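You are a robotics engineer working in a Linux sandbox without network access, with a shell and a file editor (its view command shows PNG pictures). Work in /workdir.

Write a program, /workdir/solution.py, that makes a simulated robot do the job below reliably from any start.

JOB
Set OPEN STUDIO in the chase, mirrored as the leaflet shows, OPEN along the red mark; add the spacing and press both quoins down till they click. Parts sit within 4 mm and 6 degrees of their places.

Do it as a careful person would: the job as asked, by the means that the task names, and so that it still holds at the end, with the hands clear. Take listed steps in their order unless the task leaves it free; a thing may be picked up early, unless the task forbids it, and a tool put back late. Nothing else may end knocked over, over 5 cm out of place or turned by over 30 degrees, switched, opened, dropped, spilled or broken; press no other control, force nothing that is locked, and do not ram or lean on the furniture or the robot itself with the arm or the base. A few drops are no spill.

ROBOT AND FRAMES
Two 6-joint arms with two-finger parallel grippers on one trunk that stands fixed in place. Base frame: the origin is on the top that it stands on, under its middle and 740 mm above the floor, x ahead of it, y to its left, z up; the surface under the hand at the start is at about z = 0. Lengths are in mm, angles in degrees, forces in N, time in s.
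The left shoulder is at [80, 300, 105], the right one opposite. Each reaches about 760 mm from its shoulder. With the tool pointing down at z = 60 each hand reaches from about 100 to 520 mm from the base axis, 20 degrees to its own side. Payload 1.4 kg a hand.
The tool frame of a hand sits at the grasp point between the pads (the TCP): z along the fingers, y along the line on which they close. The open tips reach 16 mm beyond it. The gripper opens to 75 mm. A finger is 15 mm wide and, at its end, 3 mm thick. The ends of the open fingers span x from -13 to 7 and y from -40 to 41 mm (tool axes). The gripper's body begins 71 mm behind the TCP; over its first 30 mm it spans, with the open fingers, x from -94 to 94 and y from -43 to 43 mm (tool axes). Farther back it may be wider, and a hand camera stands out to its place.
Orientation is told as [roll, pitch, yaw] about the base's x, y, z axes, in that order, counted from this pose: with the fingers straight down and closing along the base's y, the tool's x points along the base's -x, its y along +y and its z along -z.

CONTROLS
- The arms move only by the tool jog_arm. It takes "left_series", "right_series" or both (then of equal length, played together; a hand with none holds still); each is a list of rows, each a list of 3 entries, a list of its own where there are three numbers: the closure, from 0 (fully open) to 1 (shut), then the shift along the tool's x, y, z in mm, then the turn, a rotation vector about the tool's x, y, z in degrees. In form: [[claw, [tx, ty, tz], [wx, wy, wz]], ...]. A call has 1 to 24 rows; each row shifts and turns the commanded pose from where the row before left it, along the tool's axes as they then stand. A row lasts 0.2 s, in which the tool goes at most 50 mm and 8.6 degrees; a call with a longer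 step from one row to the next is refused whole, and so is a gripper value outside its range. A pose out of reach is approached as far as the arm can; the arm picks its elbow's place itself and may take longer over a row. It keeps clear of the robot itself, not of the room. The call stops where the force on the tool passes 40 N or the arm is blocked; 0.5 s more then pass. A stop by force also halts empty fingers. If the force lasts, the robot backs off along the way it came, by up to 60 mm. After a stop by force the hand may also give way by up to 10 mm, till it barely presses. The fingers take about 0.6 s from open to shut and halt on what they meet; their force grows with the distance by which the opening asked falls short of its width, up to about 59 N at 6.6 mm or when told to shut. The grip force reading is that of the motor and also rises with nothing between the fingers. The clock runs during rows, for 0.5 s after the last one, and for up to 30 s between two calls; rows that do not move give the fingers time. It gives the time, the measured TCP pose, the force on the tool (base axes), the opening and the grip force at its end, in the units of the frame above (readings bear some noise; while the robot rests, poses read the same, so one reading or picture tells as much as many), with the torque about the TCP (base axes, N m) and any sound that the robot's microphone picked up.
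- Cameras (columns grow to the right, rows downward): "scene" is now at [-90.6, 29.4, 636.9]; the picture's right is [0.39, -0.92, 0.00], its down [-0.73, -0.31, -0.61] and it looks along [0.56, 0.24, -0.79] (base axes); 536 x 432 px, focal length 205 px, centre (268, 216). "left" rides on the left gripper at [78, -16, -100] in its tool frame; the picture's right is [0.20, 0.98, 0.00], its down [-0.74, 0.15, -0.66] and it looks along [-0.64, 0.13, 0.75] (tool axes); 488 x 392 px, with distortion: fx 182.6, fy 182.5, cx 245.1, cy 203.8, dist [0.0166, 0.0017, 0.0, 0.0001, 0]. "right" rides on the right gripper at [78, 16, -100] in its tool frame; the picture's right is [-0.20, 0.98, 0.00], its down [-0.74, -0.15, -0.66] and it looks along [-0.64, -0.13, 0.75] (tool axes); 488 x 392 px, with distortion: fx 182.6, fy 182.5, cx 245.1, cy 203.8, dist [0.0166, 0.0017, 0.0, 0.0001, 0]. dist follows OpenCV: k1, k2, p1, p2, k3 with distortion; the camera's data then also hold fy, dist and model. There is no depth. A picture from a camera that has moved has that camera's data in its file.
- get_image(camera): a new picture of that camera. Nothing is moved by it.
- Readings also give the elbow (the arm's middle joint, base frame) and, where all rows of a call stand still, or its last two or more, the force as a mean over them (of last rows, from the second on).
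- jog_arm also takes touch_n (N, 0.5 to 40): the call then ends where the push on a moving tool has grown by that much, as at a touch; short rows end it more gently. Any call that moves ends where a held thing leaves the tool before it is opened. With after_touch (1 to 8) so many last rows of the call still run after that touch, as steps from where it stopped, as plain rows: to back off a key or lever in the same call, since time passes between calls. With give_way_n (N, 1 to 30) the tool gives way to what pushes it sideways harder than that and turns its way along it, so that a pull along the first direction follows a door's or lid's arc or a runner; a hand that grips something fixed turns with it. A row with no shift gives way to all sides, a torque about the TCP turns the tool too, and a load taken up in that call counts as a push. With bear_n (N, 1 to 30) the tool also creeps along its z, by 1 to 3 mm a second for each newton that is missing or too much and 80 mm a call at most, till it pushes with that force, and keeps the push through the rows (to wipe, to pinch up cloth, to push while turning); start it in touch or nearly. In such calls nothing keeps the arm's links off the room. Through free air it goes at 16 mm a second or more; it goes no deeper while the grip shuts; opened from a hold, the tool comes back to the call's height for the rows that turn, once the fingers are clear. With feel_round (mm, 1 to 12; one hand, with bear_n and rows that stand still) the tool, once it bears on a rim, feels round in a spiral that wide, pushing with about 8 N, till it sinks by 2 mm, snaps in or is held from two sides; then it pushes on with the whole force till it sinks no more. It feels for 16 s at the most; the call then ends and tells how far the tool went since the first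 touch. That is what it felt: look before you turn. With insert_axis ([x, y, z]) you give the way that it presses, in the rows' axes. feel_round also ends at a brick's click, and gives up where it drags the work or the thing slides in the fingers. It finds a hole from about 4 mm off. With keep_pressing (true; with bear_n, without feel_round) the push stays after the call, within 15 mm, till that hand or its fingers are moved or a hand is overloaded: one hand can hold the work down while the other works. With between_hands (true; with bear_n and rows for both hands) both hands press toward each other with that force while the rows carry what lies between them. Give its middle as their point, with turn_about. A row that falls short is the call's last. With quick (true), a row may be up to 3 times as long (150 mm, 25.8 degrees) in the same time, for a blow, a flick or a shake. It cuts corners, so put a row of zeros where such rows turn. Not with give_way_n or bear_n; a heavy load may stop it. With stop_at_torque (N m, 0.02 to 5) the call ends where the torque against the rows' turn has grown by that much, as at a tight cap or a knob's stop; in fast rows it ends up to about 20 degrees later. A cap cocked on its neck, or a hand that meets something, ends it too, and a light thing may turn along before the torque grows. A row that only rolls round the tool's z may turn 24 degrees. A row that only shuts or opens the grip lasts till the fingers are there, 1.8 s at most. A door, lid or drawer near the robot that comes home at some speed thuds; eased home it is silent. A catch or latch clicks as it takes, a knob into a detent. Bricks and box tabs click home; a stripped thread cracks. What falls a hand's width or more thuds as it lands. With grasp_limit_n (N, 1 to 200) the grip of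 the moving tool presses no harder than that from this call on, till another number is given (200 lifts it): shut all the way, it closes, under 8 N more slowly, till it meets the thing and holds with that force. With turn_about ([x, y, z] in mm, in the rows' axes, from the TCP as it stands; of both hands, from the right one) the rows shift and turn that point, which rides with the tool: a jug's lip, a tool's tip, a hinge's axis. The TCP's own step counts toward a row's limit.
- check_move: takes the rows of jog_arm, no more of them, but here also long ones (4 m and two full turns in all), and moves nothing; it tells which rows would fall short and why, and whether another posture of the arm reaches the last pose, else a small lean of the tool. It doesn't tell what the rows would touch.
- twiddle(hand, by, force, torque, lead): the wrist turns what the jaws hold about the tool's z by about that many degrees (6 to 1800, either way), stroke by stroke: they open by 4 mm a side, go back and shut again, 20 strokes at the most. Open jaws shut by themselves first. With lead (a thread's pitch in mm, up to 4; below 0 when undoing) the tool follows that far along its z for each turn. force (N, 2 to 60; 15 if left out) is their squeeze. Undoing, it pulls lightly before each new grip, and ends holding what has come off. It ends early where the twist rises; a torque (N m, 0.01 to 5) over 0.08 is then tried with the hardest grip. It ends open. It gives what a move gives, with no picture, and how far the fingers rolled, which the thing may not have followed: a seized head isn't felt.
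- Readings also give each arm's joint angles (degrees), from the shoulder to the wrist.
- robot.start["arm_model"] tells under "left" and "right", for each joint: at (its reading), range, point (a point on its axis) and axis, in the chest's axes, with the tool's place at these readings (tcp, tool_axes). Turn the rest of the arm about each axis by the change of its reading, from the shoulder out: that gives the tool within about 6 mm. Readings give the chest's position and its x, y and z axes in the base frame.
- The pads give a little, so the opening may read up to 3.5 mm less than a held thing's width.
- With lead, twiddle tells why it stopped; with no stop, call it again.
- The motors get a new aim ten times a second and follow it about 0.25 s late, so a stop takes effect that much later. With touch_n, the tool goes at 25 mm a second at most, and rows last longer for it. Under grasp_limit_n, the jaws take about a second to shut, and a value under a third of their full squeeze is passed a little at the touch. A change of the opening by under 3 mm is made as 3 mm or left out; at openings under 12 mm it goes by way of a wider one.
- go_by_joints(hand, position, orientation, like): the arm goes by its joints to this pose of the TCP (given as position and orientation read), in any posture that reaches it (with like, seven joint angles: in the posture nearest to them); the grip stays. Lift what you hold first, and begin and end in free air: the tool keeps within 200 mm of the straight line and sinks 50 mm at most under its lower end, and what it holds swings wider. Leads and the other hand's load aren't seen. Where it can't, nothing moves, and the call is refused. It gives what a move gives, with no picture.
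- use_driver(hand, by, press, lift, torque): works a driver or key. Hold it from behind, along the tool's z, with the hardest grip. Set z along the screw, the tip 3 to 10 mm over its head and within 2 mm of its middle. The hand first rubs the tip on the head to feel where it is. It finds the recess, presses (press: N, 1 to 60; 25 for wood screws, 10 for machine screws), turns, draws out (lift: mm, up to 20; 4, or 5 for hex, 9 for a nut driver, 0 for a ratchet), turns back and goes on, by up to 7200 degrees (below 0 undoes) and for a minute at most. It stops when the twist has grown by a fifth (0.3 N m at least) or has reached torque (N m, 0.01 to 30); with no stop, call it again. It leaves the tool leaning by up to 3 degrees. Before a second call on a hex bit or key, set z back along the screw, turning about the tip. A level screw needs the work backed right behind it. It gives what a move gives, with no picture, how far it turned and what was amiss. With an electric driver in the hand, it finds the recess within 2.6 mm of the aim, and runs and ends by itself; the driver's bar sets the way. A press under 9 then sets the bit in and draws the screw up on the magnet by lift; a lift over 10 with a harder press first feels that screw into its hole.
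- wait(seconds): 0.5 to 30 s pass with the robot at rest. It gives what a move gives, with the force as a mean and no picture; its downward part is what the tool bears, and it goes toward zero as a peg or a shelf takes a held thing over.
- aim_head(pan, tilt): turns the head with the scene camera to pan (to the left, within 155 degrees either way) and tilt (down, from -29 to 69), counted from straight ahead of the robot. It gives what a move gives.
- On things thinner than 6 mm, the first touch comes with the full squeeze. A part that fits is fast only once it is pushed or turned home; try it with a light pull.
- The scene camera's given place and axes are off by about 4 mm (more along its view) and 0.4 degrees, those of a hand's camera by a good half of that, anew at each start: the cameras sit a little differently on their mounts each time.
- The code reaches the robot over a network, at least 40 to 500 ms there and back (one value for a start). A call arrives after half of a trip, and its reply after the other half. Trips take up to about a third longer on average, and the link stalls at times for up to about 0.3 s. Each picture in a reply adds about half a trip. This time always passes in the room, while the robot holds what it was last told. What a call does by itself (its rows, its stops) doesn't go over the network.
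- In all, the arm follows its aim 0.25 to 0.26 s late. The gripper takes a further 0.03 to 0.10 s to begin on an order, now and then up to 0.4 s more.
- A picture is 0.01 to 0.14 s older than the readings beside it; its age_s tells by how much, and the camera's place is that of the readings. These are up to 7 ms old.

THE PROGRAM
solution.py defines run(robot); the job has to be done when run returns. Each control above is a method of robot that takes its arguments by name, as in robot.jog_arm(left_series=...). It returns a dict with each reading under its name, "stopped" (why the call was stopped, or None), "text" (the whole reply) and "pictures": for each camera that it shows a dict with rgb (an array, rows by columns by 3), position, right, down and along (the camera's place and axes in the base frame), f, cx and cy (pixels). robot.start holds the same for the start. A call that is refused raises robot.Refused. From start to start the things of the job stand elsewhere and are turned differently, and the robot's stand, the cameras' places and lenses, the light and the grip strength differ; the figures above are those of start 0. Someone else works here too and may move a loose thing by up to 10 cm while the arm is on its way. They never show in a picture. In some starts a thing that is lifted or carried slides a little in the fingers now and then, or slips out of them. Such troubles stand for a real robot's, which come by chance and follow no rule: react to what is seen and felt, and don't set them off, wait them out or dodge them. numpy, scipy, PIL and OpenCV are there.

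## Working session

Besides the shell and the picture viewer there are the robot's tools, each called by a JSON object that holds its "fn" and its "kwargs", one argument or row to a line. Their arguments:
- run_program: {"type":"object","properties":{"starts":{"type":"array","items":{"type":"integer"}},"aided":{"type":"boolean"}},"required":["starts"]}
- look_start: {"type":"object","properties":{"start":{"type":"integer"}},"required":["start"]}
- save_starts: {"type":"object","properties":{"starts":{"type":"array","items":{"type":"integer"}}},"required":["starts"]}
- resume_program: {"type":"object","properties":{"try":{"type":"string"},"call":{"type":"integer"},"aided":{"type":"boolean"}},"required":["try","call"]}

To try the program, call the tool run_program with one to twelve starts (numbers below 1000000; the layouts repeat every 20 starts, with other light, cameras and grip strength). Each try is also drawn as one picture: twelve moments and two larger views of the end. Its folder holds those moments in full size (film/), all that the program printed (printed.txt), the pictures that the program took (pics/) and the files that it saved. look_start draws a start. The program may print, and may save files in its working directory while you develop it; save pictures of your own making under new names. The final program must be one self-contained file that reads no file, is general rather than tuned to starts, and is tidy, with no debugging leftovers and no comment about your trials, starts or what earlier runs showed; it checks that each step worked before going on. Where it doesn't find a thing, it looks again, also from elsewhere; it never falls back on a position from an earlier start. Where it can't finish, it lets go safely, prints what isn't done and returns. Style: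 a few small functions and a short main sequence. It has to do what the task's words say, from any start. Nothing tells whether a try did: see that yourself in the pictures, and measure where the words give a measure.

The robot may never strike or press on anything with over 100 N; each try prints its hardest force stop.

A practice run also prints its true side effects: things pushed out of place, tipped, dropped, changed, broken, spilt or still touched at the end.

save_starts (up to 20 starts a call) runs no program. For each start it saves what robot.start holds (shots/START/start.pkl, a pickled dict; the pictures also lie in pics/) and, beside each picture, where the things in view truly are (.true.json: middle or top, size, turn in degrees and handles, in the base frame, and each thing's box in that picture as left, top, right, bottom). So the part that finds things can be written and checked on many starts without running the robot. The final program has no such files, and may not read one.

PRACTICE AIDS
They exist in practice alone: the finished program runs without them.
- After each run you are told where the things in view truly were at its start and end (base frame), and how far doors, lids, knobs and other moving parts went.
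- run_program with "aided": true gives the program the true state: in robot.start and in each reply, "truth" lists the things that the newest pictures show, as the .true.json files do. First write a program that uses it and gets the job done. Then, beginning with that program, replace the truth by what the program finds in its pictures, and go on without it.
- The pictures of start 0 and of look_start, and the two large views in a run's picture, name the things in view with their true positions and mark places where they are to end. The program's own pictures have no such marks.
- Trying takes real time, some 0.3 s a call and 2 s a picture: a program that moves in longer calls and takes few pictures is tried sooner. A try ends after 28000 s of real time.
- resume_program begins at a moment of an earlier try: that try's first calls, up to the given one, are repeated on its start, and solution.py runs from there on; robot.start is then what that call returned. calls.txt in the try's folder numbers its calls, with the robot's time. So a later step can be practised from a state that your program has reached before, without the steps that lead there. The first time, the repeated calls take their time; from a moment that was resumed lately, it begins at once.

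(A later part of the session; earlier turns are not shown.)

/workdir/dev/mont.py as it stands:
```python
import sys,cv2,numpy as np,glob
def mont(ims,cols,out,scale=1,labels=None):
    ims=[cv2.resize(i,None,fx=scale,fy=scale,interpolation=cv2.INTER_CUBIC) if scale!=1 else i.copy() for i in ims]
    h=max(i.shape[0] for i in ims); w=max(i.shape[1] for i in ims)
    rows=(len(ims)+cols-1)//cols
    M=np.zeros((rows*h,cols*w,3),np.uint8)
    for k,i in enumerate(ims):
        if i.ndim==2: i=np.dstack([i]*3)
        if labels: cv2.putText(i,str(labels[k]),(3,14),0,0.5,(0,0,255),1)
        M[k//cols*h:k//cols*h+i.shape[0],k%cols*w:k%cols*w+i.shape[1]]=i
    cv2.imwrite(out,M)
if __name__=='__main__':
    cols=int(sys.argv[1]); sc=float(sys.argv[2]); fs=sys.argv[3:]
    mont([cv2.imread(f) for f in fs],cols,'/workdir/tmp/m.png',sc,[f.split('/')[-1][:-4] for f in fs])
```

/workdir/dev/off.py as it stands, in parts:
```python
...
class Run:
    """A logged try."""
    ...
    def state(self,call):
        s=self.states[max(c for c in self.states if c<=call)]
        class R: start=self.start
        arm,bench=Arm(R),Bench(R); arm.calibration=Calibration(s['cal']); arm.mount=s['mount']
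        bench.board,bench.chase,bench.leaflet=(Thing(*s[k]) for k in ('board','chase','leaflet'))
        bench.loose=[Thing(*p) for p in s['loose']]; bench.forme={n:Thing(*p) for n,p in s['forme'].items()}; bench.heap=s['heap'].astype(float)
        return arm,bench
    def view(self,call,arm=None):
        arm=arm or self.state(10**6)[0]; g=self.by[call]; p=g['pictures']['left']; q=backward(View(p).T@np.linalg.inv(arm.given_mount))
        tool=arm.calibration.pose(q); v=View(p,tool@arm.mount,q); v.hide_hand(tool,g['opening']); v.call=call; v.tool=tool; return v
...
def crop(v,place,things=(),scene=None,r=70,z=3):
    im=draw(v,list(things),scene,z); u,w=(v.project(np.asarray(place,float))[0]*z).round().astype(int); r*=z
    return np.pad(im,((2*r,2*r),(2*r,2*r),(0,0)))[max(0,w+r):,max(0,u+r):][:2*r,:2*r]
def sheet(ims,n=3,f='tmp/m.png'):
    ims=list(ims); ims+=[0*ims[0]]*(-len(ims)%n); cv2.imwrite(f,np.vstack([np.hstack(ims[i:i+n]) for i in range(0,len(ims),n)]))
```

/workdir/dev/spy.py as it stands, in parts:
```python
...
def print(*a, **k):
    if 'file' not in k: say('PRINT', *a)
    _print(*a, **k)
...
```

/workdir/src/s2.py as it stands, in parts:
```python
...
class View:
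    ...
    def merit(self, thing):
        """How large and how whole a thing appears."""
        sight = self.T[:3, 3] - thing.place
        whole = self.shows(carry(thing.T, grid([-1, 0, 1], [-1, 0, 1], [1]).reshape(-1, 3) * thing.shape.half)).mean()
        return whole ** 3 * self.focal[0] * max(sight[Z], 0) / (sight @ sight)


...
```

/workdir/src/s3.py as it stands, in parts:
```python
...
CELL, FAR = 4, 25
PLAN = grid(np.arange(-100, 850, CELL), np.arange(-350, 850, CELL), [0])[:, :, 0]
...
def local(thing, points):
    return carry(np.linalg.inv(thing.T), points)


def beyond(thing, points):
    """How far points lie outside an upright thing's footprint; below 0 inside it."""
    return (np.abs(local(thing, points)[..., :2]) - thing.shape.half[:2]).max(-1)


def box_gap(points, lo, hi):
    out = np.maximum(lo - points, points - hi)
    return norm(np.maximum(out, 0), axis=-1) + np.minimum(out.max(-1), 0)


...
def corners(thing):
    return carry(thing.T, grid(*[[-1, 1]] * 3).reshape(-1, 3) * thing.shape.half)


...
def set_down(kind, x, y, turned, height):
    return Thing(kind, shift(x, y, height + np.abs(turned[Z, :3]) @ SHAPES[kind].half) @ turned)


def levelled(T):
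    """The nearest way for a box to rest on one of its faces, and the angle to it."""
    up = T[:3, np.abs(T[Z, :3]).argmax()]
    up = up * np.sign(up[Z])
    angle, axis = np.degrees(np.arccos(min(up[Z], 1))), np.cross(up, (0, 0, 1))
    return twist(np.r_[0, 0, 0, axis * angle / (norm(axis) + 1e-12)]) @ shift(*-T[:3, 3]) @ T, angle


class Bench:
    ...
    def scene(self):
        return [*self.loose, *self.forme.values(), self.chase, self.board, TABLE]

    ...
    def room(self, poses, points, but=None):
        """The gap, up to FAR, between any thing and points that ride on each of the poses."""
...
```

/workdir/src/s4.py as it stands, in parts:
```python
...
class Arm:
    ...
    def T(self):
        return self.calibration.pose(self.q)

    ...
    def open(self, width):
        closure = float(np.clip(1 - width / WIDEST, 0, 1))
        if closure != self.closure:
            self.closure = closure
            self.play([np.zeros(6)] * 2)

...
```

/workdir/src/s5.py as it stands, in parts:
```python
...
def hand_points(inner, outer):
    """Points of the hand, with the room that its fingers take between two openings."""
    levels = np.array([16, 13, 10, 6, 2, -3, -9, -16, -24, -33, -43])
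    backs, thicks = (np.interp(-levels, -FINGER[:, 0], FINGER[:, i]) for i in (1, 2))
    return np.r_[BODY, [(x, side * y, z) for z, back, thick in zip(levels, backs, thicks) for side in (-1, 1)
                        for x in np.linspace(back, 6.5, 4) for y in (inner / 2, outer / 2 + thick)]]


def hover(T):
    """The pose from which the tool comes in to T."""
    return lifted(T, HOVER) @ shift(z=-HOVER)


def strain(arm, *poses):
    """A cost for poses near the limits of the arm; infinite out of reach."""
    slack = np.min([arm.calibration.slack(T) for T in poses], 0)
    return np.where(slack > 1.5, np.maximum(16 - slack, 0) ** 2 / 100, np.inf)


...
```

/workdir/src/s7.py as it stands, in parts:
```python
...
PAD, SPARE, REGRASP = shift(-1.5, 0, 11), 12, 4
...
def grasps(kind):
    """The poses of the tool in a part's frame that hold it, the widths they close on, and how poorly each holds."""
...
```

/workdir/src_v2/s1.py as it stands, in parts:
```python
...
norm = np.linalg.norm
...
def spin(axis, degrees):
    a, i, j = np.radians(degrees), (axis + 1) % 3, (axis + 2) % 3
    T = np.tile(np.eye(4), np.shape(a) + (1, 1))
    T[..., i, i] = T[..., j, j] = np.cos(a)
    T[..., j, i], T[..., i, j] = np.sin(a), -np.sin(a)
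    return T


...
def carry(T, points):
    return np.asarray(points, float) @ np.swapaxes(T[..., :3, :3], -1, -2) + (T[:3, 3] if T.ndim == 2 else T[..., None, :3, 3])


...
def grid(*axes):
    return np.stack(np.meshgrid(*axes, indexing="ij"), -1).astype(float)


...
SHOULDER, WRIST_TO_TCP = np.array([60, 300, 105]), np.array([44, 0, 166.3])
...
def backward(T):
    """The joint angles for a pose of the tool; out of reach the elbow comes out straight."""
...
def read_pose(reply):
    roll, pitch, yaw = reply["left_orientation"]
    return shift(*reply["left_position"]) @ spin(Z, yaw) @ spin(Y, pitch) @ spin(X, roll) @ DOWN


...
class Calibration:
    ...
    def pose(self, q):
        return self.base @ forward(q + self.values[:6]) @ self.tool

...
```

View /workdir/tmp/m.png

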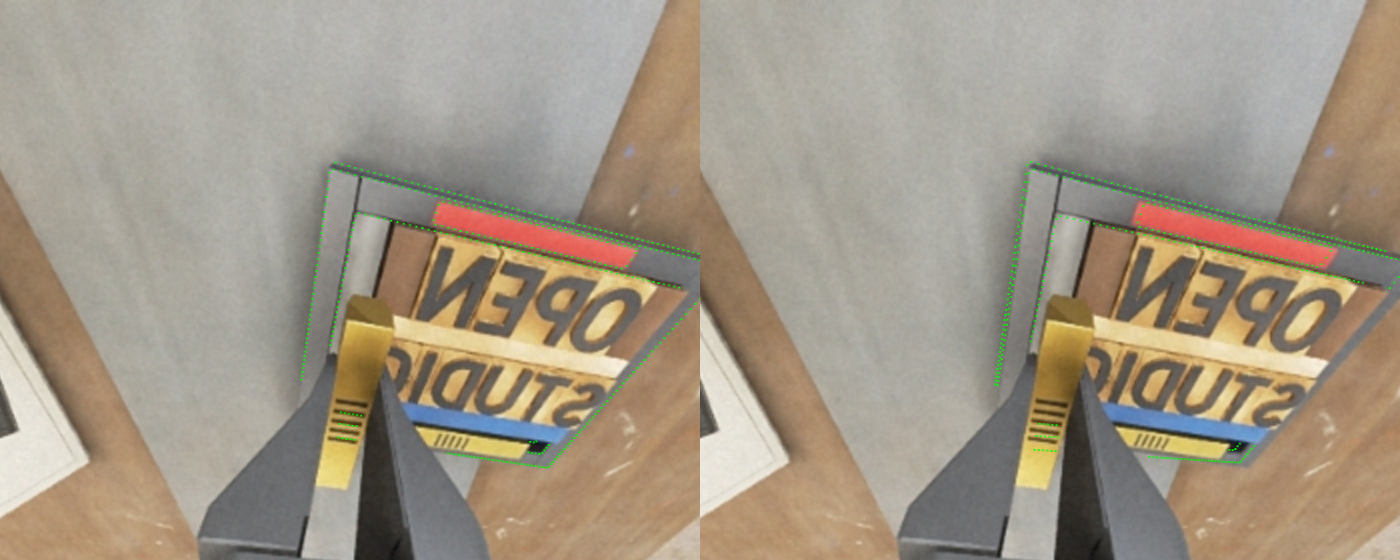

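```bash
cd /workdir && grep -n "SET 11" -B3 -A12 runs/021_start11/log.txt | head -40 | cut -c1-170; cat > tmp/q5.py <<'EOF'
exec(open('/workdir/dev/off.py').read())
r=Run('021_start11'); c0=int([l for l in open('runs/021_start11/log.txt') if 'SET 11' in l][0].split()[1][1:]); arm,bench=r.state(c0)
p=[p for p in bench.loose if p.kind=='I'][0]; print(p.T.round(2),'reach',norm((p.place-SHOULDER)[:2]),'beyond board',beyond(bench.board,corners(p)),'leaflet',local(bench.leaflet,p.place))
G,w,poor=grasps('I'); P=p.T@G
lean=np.degrees(np.arccos(np.clip(-P[...,Z,Z],-1,1))); st=strain(arm,P,hover(P))
for W in np.unique(w):
    s=(w==W)&(lean<61); room=bench.room(P[s],hand_points(W,W+SPARE),p); ok=st[s]<np.inf
    print(W,s.sum(),'reachable',ok.sum(),'room>1',(room>1).sum(),'both',(ok&(room>1)).sum(),'best room of reachable',room[ok].max() if ok.any() else None)
vs=[r.view(c,arm) for c in r.by if c>c0 and 'opening' in r.by[c]]; vs=sorted(vs,key=lambda v:-v.merit(p))[:40:8]
sheet([crop(v,p.place,[p],bench.scene(),r=80,z=2) for v in vs[:3]],3)
EOF
python tmp/q5.py
```

```text
103-[936 c687 r1349]   held 41.2/42 seen [ 0.4 -0.3 -0. ] s0.77
104-[941 c694 r1357]   stop 0 after 0.0 slid [1.7 0.1 0.5] s0.63
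105-[953 c703 r1373]   offset [-0.4 -8.8  0. ] s0.83
106:[953 c703 r1373] SET 11 I refusals 0
107-[953 c703 r1378] PRINT Setback: the I can't be taken
108-[1000 c740 r1419] stock views [710, 713, 716, 719, 722, 725, 728, 731, 734, 737, 740]
109-[1007 c743 r1432] candidates I 0.75
110-[1022 c750 r1457]   study I [633.7 386.4   1.5] y-114 t86 s0.75 -> I [631.6 384.    6.6] y98 t90 s0.62
111-[1022 c750 r1457] stock missing {}
112:[1022 c750 r1457] SET 11 I refusals 0
113-[1022 c750 r1462] PRINT Setback: the I can't be taken
114-[1091 c792 r1517] stock views [755, 758, 761, 764, 767, 771, 774, 777, 780, 783, 786, 789, 792]
115-[1096 c795 r1527] candidates I 0.68
116-[1110 c801 r1550]   study I [630.5 384.1   6.5] y-135 t90 s0.68 -> I [631.2 383.8   6.6] y-70 t90 s0.66
117-[1110 c801 r1550] stock missing {}
118:[1110 c801 r1550] SET 11 I refusals 0
119-[1110 c801 r1556] PRINT Setback: the I can't be taken
120-[1172 c842 r1621] stock views [806, 809, 812, 815, 818, 823, 827, 830, 833, 836, 839, 842]
121-[1178 c845 r1634] candidates I 0.72
122-[1193 c852 r1663]   study I [631.2 384.    6.5] y32 t90 s0.72 -> I [632.4 382.8   6.5] y48 t90 s0.63
123-[1193 c852 r1663] stock missing {}
124:[1193 c852 r1663] SET 11 I refusals 0
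125-[1193 c852 r1670] PRINT Setback: the I can't be taken
126-[1252 c887 r1722] stock views [857, 860, 863, 866, 869, 872, 875, 878, 881, 884, 887]
127-[1259 c890 r1734] candidates I 0.74
128-[1272 c897 r1761]   study I [629.9 382.    6.5] y-84 t90 s0.74 -> I [631.6 383.4   6.5] y120 t90 s0.65
129-[1272 c897 r1761] stock missing {}
130:[1272 c897 r1761] SET 11 I refusals 0
131-[1272 c897 r1767] PRINT Setback: the I can't be taken
132-[1307 c905 r1794] FINAL [ 1.4  0.7 -1.2] [1.2 0.5 0.1] [1.1 0.3 0.5] [1.2 0.6 0.4] [1.1 0.4 0.2] [1.6 0.2 0.1] [0.7 0.3 0.1] [ 1.1 -8.6 -0.2] [ 1.  -8.8  0.3] [ 0.9 -
133-[1307 c905 r1794] PRINT Not done: the S is not in its place; the T is not in its place; the U is not in its place; the D is not in its place; the I is not in its plac
134-[1307 c905 r1794] END
[[ -0.   -0.8  -0.6 630.4]
 [ -0.    0.6  -0.8 380.8]
 [  1.   -0.   -0.1   5. ]
 [  0.    0.    0.    1. ]] reach 576.109262669993 beyond board [37.9 15.4 29.1  6.6 37.3 14.8 28.5  6. ] leaflet [-325.3 -106.3 -207. ]
13.0 0 reachable 0 room>1 0 both 0 best room of reachable None
23.0 234 reachable 33 room>1 2 both 0 best room of reachable -1.7089224854446599
42.0 216 reachable 18 room>1 12 both 0 best room of reachable -1.2525922429750693
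```

View /workdir/tmp/m.png

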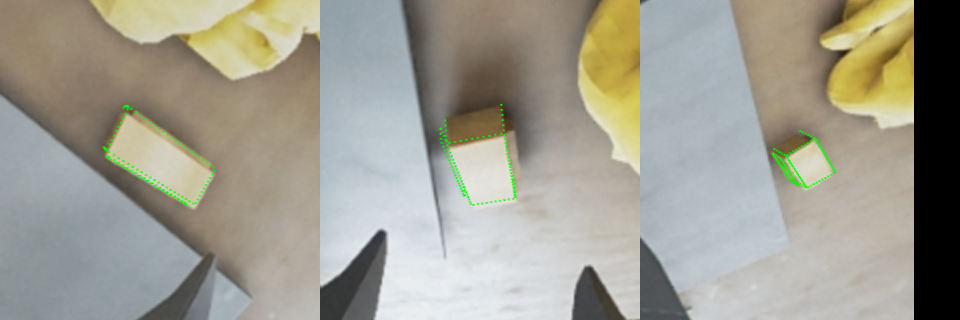

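```bash
cd /workdir && cat > tmp/q6.py <<'EOF'
exec(open('/workdir/tmp/q5.py').read().split('G,w,poor')[0])
arm,bench=r.state(10**6); p=set_down('I',631.6,383.4,levelled(p.T)[0],0); bench.loose=[q for q in bench.loose if q.kind!='I']+[p]
G,w,poor=grasps('I'); slants = grid(*[[0, -10, 10, -20, 20]] * 2).reshape(-1, 2)
A=G @ (PAD @ spin(X, slants[:, 0]) @ spin(Z, slants[:, 1]) @ np.linalg.inv(PAD))[:, None]
P=p.T@A; lean=np.degrees(np.arccos(np.clip(-P[...,Z,Z],-1,1))); ok=(lean<61); st=np.full(lean.shape,np.inf); st[ok]=strain(arm,P[ok],hover(P[ok]))
rows=[]
for i,j in np.argwhere(st<np.inf):
    pts=hand_points(w[j],w[j]+SPARE); Q=carry(P[i,j],pts)
    cells = np.clip((Q[..., :2] - PLAN[0, 0, :2]) / CELL + .5, 0, np.array(bench.heap.shape) - 1).astype(int)
    rows.append((bench.room(P[i,j][None],pts,p)[0],w[j],*slants[i],lean[i,j],Q[:,Z].min(),box_gap(local(bench.board,Q),-bench.board.shape.half,bench.board.shape.half).min(),(Q[:,Z]-bench.heap[cells[:,0],cells[:,1]]).min(),poor[j],st[i,j],carry(P[i,j],PAD[:3,3])[Z],P[i,j][Z,X]))
rows=np.array(sorted(rows,reverse=True)); print(len(rows),'room w slants lean table board heap poor strain padz xup'); print(rows[:14]); print(rows[rows[:,1]==42][:8])
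EOF
python tmp/q6.py
```

```text
[[ -0.   -0.8  -0.6 630.4]
 [ -0.    0.6  -0.8 380.8]
 [  1.   -0.   -0.1   5. ]
 [  0.    0.    0.    1. ]] reach 576.109262669993 beyond board [37.9 15.4 29.1  6.6 37.3 14.8 28.5  6. ] leaflet [-325.3 -106.3 -207. ]
1360 room w slants lean table board heap poor strain padz xup
[[  0.2  23.    0.   20.   20.    0.2   3.1   0.2   2.3   1.9   9.    0.3]
 [  0.   42.    0.    0.   40.    0.   11.7   0.    0.7   0.    9.   -0.6]
 [  0.   42.    0.    0.   40.    0.    7.    0.    0.5   0.    9.   -0.6]
 [  0.   42.    0.    0.   40.    0.    2.2   0.    1.3   0.    9.   -0.6]
 [  0.   23.    0.    0.   40.    0.    4.3   0.    3.    0.    9.   -0.6]
 [  0.   23.    0.    0.   40.    0.    1.6   0.    2.5   0.    9.   -0.6]
 [ -0.   23.  -10.  -20.   31.5  -0.    5.1  -0.    3.2   0.3   9.   -0.5]
 [ -0.   23.  -10.  -20.   31.5  -0.    1.7  -0.    2.5   0.    9.   -0.5]
 [ -0.1  23.    0.   20.   20.    0.2  -0.1   0.2   3.7   1.5   9.    0.3]
 [ -0.3  23.  -10.  -20.   31.5  -0.   -0.3  -0.    3.8   0.    9.   -0.5]
 [ -0.3  42.   10.   20.   31.5  -0.3  14.   -0.3   0.9   0.2   9.   -0.5]
 [ -0.3  42.   10.   20.   31.5  -0.3   9.2  -0.3   0.5   0.    9.   -0.5]
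 [ -0.3  42.   10.   20.   31.5  -0.3   3.8  -0.3   1.4   0.    9.   -0.5]
 [ -0.4  23.   10.   10.   41.   -0.4  -0.2  -0.4   3.7   0.8   9.   -0.7]]
[[ 0.  42.   0.   0.  40.   0.  11.7  0.   0.7  0.   9.  -0.6]
 [ 0.  42.   0.   0.  40.   0.   7.   0.   0.5  0.   9.  -0.6]
 [ 0.  42.   0.   0.  40.   0.   2.2  0.   1.3  0.   9.  -0.6]
 [-0.3 42.  10.  20.  31.5 -0.3 14.  -0.3  0.9  0.2  9.  -0.5]
 [-0.3 42.  10.  20.  31.5 -0.3  9.2 -0.3  0.5  0.   9.  -0.5]
 [-0.3 42.  10.  20.  31.5 -0.3  3.8 -0.3  1.4  0.   9.  -0.5]
 [-0.6 42.  10.  10.  41.  -0.6 15.7 -0.6  0.7  0.   9.  -0.7]
 [-0.6 42.  10.  10.  41.  -0.6 11.2 -0.6  0.5  0.   9.  -0.7]]
```

```bash
cd /workdir && cat > tmp/q7.py <<'EOF'
exec(open('/workdir/dev/off.py').read())
rows=[]
for d in sorted(glob.glob('runs/02[01]_*')):
    name=os.path.basename(d); r=Run(name); by={n:rep for n,k,rep in r.calls}; arm=r.state(10**6)[0]
    for n,cnt,within,m,T in r.moves:
        if within==np.inf: continue
        seq=[]
        for c in range(n-cnt+1,n+1):
            if c in by:
                P=arm.calibration.pose(backward(read_pose(by[c]))); miss=T[:3,3]-P[:3,3]; F=np.array(by[c]['left_wrist_force']); seq.append((F[Z],-miss[Z],norm(F[:2])))
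        seq=np.array(seq); rows.append(seq[:,0].max())
        if seq[:,0].max()>4.5 or seq[:,2].max()>6: print(name,n,within,'Fz',seq[:,0],'above',seq[:,1],'Fxy %.0f'%seq[:,2].max())
print(len(rows),np.percentile(rows,[1,50,90,95,99]))
EOF
python tmp/q7.py | cut -c1-230
```

```text
020_start0 233 1.2 Fz [ 1.  -0.1 -1.5 -1.2  0.5 -0.8] above [-3.3 -2.2  1.   5.7  0.8  0.1] Fxy 8
020_start0 241 1.5 Fz [-0.3  0.1  1.   2.1  0.8 -1.4 -0.6 -1.6] above [ 0.6 -1.5  0.4 -2.2 -1.6 -2.2  7.4 -0.5] Fxy 9
020_start2 311 1.2 Fz [-0.2  1.1  0.  -0.6  0.  -2.6] above [ 1.9  1.5 -2.6 -3.  -2.3 -0.3] Fxy 9
020_start2 400 1.2 Fz [-1.8 -0.3 -0.7 -0.6] above [ 1.4 -1.1 -1.6 -0.3] Fxy 6
020_start2 563 1.2 Fz [ 0.  -0.1 -1.1 -0.2  0.9] above [ 2.7 -2.  -1.9  0.5  0.1] Fxy 8
020_start2 673 1.2 Fz [ 0.8  0.3 -0.3  1. ] above [ 4.  -2.9 -2.6 -0.2] Fxy 6
020_start2 735 1.2 Fz [ 1.2 -1.6  0.8 -0.8  0.7  0.2 -0.3] above [ 2.7 -2.1 -1.3 -2.8 -2.3  2.4  1.1] Fxy 9
020_start2 798 1.2 Fz [ 2.  -1.3  2.1  0.1 -0.5] above [ 2.  -2.1  1.6 -2.3 -1.1] Fxy 9
020_start2 918 1.2 Fz [ 2.  -0.8] above [0.1 0. ] Fxy 6
020_start2 1352 5 Fz [9.1 0.2 0.9] above [-38.3 -19.6  -0.1] Fxy 5
020_start3 479 1.2 Fz [-1.9 -0.6  0.9 -1.7 -0.5] above [ 0.5 -2.8 -3.1 -2.4 -0.6] Fxy 8
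020_start3 891 1.5 Fz [-0.5 -0.6  0.7 -0.9  0.1 -1. ] above [ 6.2 -0.2 -4.  -2.8 -1.4  0.7] Fxy 10
020_start5 164 1.2 Fz [ 0.7  0.7 -0.5] above [-0.8 -1.1 -1. ] Fxy 7
020_start5 199 1.2 Fz [ 1.5 -2.   0.8 -0.5 -1.9 -0.6] above [ 1.5 -1.   0.6 -2.4 -1.7  0.1] Fxy 7
020_start5 476 1.5 Fz [ 0.3 -1.2] above [ 6.2 -0.5] Fxy 6
020_start5 755 1.2 Fz [-1.5  0. ] above [-0.3 -0.2] Fxy 7
020_start5 1312 5 Fz [ 6.1 -0.2 -1. ] above [-39.1 -16.4  -0.1] Fxy 5
020_start5 1337 5 Fz [ 6.2 -0.1 -1.6] above [-39.3 -19.   -0.4] Fxy 5
020_start6 263 1.2 Fz [ 0.7 -0.4 -0.2 -1.2] above [ 7.7 -1.4 -1.8 -0.1] Fxy 6
020_start6 358 1.2 Fz [ 0.6 -1.1 -1.6] above [-0.3 -2.9 -1.1] Fxy 8
020_start6 646 1.2 Fz [ 1.7  0.7 -1.1  0.4  0.3  0.2  0.2  0.1] above [-1.3 -6.  -1.7  2.6  1.8  1.3  1.1  1.5] Fxy 10
020_start6 1275 5 Fz [ 5.7 -0.9 -0.6] above [-38.4 -13.9  -3.1] Fxy 5
020_start8 220 1.2 Fz [ 0.1 -0.1 -0.8  0.8] above [ 3.  -2.3 -2.2 -0.5] Fxy 6
020_start8 745 1.2 Fz [-0.2 -0.4 -0.7 -2.1 -1.  -0.9] above [ 1.8 -2.  -1.7 -3.8 -1.   0.9] Fxy 8
020_start8 1130 5 Fz [ 6.6  0.5 -1. ] above [-38.5 -17.9   0.2] Fxy 6
021_start10 139 1.2 Fz [ 0.7 -0.8 -2.3  0.   0.4] above [ 2.6 -3.  -1.8 -1.5 -0.3] Fxy 7
021_start10 268 1.5 Fz [ 0.  -0.8] above [ 4.2 -0.4] Fxy 9
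021_start10 303 1.2 Fz [ 0.6 -1.9 -0.3  0.5] above [ 1.1 -3.8 -1.3 -0.1] Fxy 7
021_start10 488 1.5 Fz [0.9 0.9] above [ 5.6 -1.3] Fxy 6
021_start10 608 1.5 Fz [-1.4 -0.6] above [ 3.4 -0.3] Fxy 8
021_start10 787 1.2 Fz [ 1.1  0.3 -0.2  1.2  0.1 -1.  -0.5] above [ 2.5 -1.4 -1.5  0.1 -2.9 -1.6  0.8] Fxy 7
021_start11 197 1.5 Fz [ 0.9 -1.3 -0.2 -0.2  0.3  0.   1.9 -0.5] above [ 2.3 -1.9 -2.4 -2.1  2.6  2.  -2.1 -2. ] Fxy 7
021_start11 231 1.2 Fz [ 0.1  1.1 -0.8 -0.7  0.4 -0.9] above [ 0.1 -9.5  1.8  8.6 -2.7  0.8] Fxy 9
021_start11 323 1.2 Fz [ 1.  -2.5 -0.2 -0.4] above [-1.  -2.1 -1.8 -0.5] Fxy 7
021_start11 455 1 Fz [ 0.5  0.  -0.1 -0.5  1.5  0.1] above [ 5.7 -1.7 -1.3 -0.4 -0.1 -0.6] Fxy 6
021_start12 256 1.5 Fz [-0.5] above [-0.1] Fxy 6
021_start12 290 1.2 Fz [ 0.2  0.   0.5 -0.3  0.4 -0.6] above [ 2.8 -2.6 -3.4 -3.6  1.7  0.2] Fxy 7
021_start12 462 1 Fz [1.2 4.8 5.5 6.  6.1 6.2 6.2 6.2] above [4.8 4.4 2.1 2.  1.7 0.  0.4 0.1] Fxy 3
021_start12 621 1.5 Fz [0.4 1.6] above [ 2.2 -0.4] Fxy 10
021_start12 656 1.2 Fz [ 1.5 -0.2 -0.8  0.8 -1.4  0.2 -0.7] above [ 2.6 -1.7 -1.7 -1.6 -1.8 -1.3 -0.1] Fxy 7
021_start12 691 1.5 Fz [ 0.7 -1.4] above [ 7.6 -0.7] Fxy 8
021_start13 361 1 Fz [ 0.4  3.9  6.5 10.   7.8 10.4] above [2.7 2.3 1.8 1.6 1.  1. ] Fxy 3
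021_start13 525 1.5 Fz [ 0.5 -1.7  0.2  0.1] above [ 0.6 -3.2  3.7  1. ] Fxy 11
021_start13 951 1.5 Fz [ 0.6 -1. ] above [ 6.  -1.5] Fxy 7
021_start13 1167 1.2 Fz [ 1.9  1.2  0.8  0.4 -0.9 -1.1] above [ 6.5  3.9 -2.5 -3.2 -3.6  0.1] Fxy 10
021_start13 1516 1 Fz [ 6.8 12.6 16.1 16.7 19.1 19.1 19.8 19.7] above [9.1 8.6 7.3 4.5 1.  0.9 0.8 0.6] Fxy 3
021_start14 257 1.2 Fz [ 0.6  1.4 -0.7  0.3] above [ 2.  -2.2 -2.2 -0.8] Fxy 7
021_start14 293 1.2 Fz [ 0.5  0.6  1.3 -0.5 -0.5] above [ 4.3 -1.8 -5.3 -2.2  0.1] Fxy 6
021_start14 301 1.5 Fz [-0.9 -1.6  0.4  1.6  1.   1.6  1.3 -0.9] above [ 7.8 -0.2 -3.4  2.  -4.4  3.6 -4.   7.3] Fxy 13
021_start14 410 1.2 Fz [ 0.9 -0.5 -0.2 -1.9 -1.  -0.8] above [ 3.2 -0.8 -0.7 -0.9 -0.8 -0.7] Fxy 7
021_start14 653 1.2 Fz [-0.8] above [0.8] Fxy 8
021_start15 305 1.5 Fz [ 0.8 -0.8 -0.4] above [ 1.3 -0.7 -1. ] Fxy 6
021_start15 586 1 Fz [0.4 4.8] above [2.  0.7] Fxy 1
021_start15 1123 1.2 Fz [ 2.1 -0.3  1.1 -0.6  0.4 -0.4  0.7] above [ 1.5 -3.1 -2.5 -2.3  1.1  3.8  0.2] Fxy 8
021_start15 1186 1.5 Fz [ 0.5 -0.6 -0.6 -1.3] above [ 3.2 -1.5 -1.7  0.5] Fxy 6
021_start15 1411 1.2 Fz [-2.4 -1.6 -0.6 -0.9 -0.9] above [-1.1 -0.3  1.5  1.8 -0.1] Fxy 6
021_start16 513 1.2 Fz [-1.1 -0.2  0.2 -0.7] above [-1.2 -0.3 -1.3 -0.7] Fxy 9
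021_start16 692 1.5 Fz [ 0.3 -0.9 -1.2] above [ 4.6 -2.8 -0.7] Fxy 6
021_start16 726 1.2 Fz [ 0.6  0.6 -0.3  0.4  0.4 -0.6  0.4 -0.2] above [ 1.6 -1.8 -4.1 -0.2  1.6  2.8  2.6 -1. ] Fxy 8
021_start16 886 1 Fz [5.8 5.7 6.7 7. ] above [4.5 1.6 1.2 0.7] Fxy 3
021_start16 1176 1.5 Fz [ 0.   0.6 -0.5  0.6  0.1 -0.5] above [ 2.1  1.  -1.6 -3.8 -1.8  0.4] Fxy 6
021_start17 196 1.2 Fz [-1.   0.5] above [1.  0.5] Fxy 6
021_start17 201 1.5 Fz [0.4 0.  0.2 0.2 0.8] above [ 1.  -2.  -0.2 -1.9 -1.4] Fxy 9
021_start17 774 1 Fz [ 3.7  5.   7.   8.4 10.9 11.7 14.1 15.5] above [5.1 2.6 2.5 2.5 2.3 2.2 2.1 2. ] Fxy 3
021_start17 933 1.2 Fz [0.8 0.6 1.  0. ] above [ 3.2 -1.1 -1.2 -0.9] Fxy 6
021_start17 1104 1.2 Fz [ 0.4  1.5 -0.4 -3.3 -0.1  0.1] above [ 2.1  0.9 -6.2 -0.6  0.7  0.8] Fxy 6
021_start17 1416 1.2 Fz [-1.1 -1.1] above [-1.3 -0.6] Fxy 6
021_start18 321 1.5 Fz [ 0.4 -1.   0.5  0.2] above [ 6.3 -0.9 -0.9  0.9] Fxy 6
021_start18 470 1 Fz [ 6.3  9.5 13.5 17.9 19.8 23.6 23.9 25.5] above [9.4 5.9 5.5 5.2 4.8 3.9 1.9 1.1] Fxy 3
021_start18 843 1.2 Fz [0.1 1.4 0.9 0.4] above [ 0.2 -1.  -2.2  0.3] Fxy 8
021_start4 447 1.2 Fz [-0.3 -1.3  0.1] above [ 2.7 -2.4 -1. ] Fxy 7
021_start4 607 1.2 Fz [ 0. -2.] above [1.6 0.3] Fxy 8
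021_start4 637 1.2 Fz [ 1.2  0.9 -1.8  1.7 -0.8 -0.9] above [ 1.9 -2.6 -3.   2.9 -3.6 -0.4] Fxy 8
021_start4 797 1 Fz [1.9 4.2 5.3 7.3 6.3 6.  3.4 4.6] above [ 4.1  3.2  3.1  2.7 -0.9 -1.  -0.6 -0.8] Fxy 2
021_start4 918 1.5 Fz [1.7 3.3] above [ 2.1 -0.6] Fxy 8
021_start4 1026 1.5 Fz [ 0.7  0.4 -0.2 -0.6] above [ 1.8 -3.5 -2.4 -0.3] Fxy 6
021_start4 1111 1.2 Fz [-2.2  0.1 -0.7] above [ 1.7 -2.9 -0.3] Fxy 8
021_start4 1116 1.5 Fz [ 0.7  0.8 -0.5 -0.7 -1.5] above [ 3.8 -4.6 -3.4  1.3  1.4] Fxy 10
021_start7 123 1.5 Fz [-1.2 -0.2] above [-3.  -0.2] Fxy 8
021_start7 156 1.2 Fz [-1.6  0.6] above [1.  0.5] Fxy 7
021_start7 187 1.2 Fz [-1.7  0.4  0.5 -0.6 -1.1  1.2] above [ 2.2  0.5 -6.1 -1.9  2.4 -0.9] Fxy 8
021_start7 346 1.5 Fz [ 1.1  0.9  0.  -0.5 -0.1 -0.4 -0.4  0.2] above [ 1.7 -3.4 -2.5 -2.1  2.9 -2.5  5.4  1.4] Fxy 6
021_start7 494 1 Fz [ 4.7  5.1  6.3  8.2  8.6 10.1 10.  12.1] above [8.5 3.5 1.6 1.5 1.4 1.3 1.2 1.2] Fxy 2
021_start7 736 1.2 Fz [ 0.7 -0.4] above [ 2.1 -0.8] Fxy 7
1928 [-1.1  0.7  1.5  1.8  3.2]
```

```bash
cd /workdir && near(){ awk -v c=$2 '{match($0,/ c[0-9]+ /); n=substr($0,RSTART+2,RLENGTH-3)+0; if(n>c-$3*0-30&&n<c+22) print}' runs/021_start$1/log.txt | cut -c1-170; echo; }; near 13 361; near 15 586; near 4 797; grep -h -B5 -A6 "fingers missed" runs/021_start{7,16,17}/log.txt | cut -c1-170
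```

```text
[343 c333 r819]   pick blank [550.7 428.2  22.6] y46 t3 s0.64 cost 3.5 spare 17 lean 15 pad [0. 0. 5.]
[376 c344 r832]   held 41.3/42 seen [-1.9 -5.6  0.2] s0.82
[383 c350 r841]   stop 1 after 0.0 slid [-2.2 -0.   0.1] s0.51
[390 c355 r848]    move calls 5 [ 0.5 -1.   0.1  0.1 -0.1  0. ]
[397 c361 r858]    move calls 6 [-0.1 -0.1  1.  -0.1 -0.1 -0. ]
[405 c367 r869]   offset [-6.5 -7.  -0.3] s0.78
[405 c367 r869]   push 0 0 [-6.5 -7.  -0.3]
[424 c380 r883]     chase [-0.2  2.2 -0.  -0.  -0.  -0.2] [285.2 232.7   8.8] y121.1 t0.1
[424 c380 r883]   closed [ 0.3 -7.8  0.2]
[424 c380 r883] SET 1 O refusals 0

[403 c567 r739]   pick P [679.8 332.6  21.5] y161 t16 s0.89 cost 10.3 spare 12 lean 48 pad [9.5 0.  5. ]
[428 c576 r750]   held 41.0/42 seen [ 3.2 -0.6 -0.2] s0.66
[435 c582 r762]   stop 10 after 5.0 slid [-2.5 -0.8  8.9] s0.30

[967 c769 r1197]   pick reglet [212.3  14.8  18.2] y45 t0 s0.87 cost 2.8 spare 12 lean 10 pad [0. 0. 5.]
[992 c778 r1208]   held 11.7/13 seen [-1.4  0.4  0. ] s0.88
[1000 c786 r1220]   stop 0 after 0.0 slid [-12.5   1.5   0.3] s0.39
[1016 c797 r1242]    move calls 8 [ 0.2 -0.1 -0.9  0.1  0.1  0. ]
[1025 c803 r1254]     NOT THERE reglet [287.9 207.2  22.8] y149 t0 s0.00 seen reglet [274.9 214.4  22.7] y150 t0 s0.53 exp 178
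[1033 c807 r1260]   offset [ 0.3 -8.2  0.3] s0.82
[1033 c807 r1260]   push 6 1 [ 0.3 -8.2  0.3]

[307 c207 r623]    move calls 6 [ 0.1  0.2 -0.1 -0.1  0.1 -0.3]
[317 c215 r636]   offset [-3.3 -7.3 -0.2] s0.69
[317 c215 r636] SET 3 E refusals 0
[317 c216 r637]   pick E [359.  455.5  11.4] y49 t0 s0.81 cost 1.9 spare 12 lean 0 pad [-8.   0.  -1.2]
[337 c229 r650]   held 0.0/42 seen [ 0.2  0.6 -0. ] s0.75
[337 c229 r650] PRINT Setback: the fingers missed the E
[378 c265 r686] stock views [235, 238, 241, 244, 247, 250, 253, 256, 259, 262, 265]
[385 c268 r696] candidates E 0.83
[385 c268 r696] stock missing {}
[385 c268 r696] SET 3 E refusals 0
[385 c269 r698]   pick E [291.1 403.   11.5] y41 t0 s0.83 cost 1.5 spare 12 lean 10 pad [-8.   0.  -1.2]
[398 c277 r706]   held 41.1/42 seen [-2.1  1.1 -0. ] s0.76
--
[221 c101 r651] feet [-0.1  0.9  1.2  4.7 -2.4 -3.  24.9 -6.2 -7.3  0.2 -1.4 -0.   0.7  0.3 -4.6  0.  -0.1 -0. ] chase [305.1 257.7   9.7] y125 t0 s0.84
[221 c101 r651] SET 0 blank refusals 0
[221 c163 r680]   pick blank [458.  374.7  18.1] y-174 t0 s0.82 cost 0.4 spare 12 lean 0 pad [0. 0. 0.]
[272 c172 r691]    move calls 5 [ 0.5 -0.  -0.4  0.   0.1  0.1]
[278 c175 r695]   held 0.0/20 seen [-0.3 -1.3 -0. ] s0.83
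[278 c175 r695] PRINT Setback: the fingers missed the blank
[340 c212 r743] stock views [181, 184, 187, 190, 194, 197, 200, 203, 206, 209, 212]
[340 c212 r752] candidates blank 0.75
[364 c219 r770]   study blank [382.9 344.6  18. ] y-173 t0 s0.75 -> blank [382.8 344.3  18. ] y-173 t0 s0.83
[364 c219 r770] stock missing {}
[364 c219 r770] SET 0 blank refusals 0
[364 c281 r796]   pick blank [382.8 344.3  18. ] y-173 t0 s0.83 cost 0.2 spare 12 lean 0 pad [0. 0. 0.]
--
[1279 c1093 r1578]   offset [-0.5 -8.1  0.5] s0.80
[1279 c1093 r1578] SET 11 I refusals 94
[1279 c1094 r1580]   pick I [510.8 278.3  20.4] y8 t0 s0.86 cost 2.3 spare 12 lean 10 pad [2.5 0.  5. ]
[1294 c1104 r1596]    move calls 6 [ 0.5 -0.6  0.8 -0.1  0.1 -0.2]
[1300 c1107 r1601]   held 0.0/42 seen [0.9 1.2 0. ] s0.76
[1300 c1107 r1601] PRINT Setback: the fingers missed the I
[1353 c1143 r1659] stock views [1113, 1116, 1119, 1122, 1125, 1128, 1131, 1134, 1137, 1140, 1143]
[1361 c1146 r1671] candidates I 0.84; I 0.63
[1361 c1146 r1671] stock missing {}
[1361 c1146 r1671] SET 11 I refusals 94
[1361 c1147 r1674]   pick I [487.5 183.3  20.5] y-173 t0 s0.84 cost 2.1 spare 12 lean 10 pad [-2.5  0.   5. ]
[1379 c1156 r1686]    move calls 5 [ 0.1 -0.3 -0.8 -0.  -0.1  0.1]
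```

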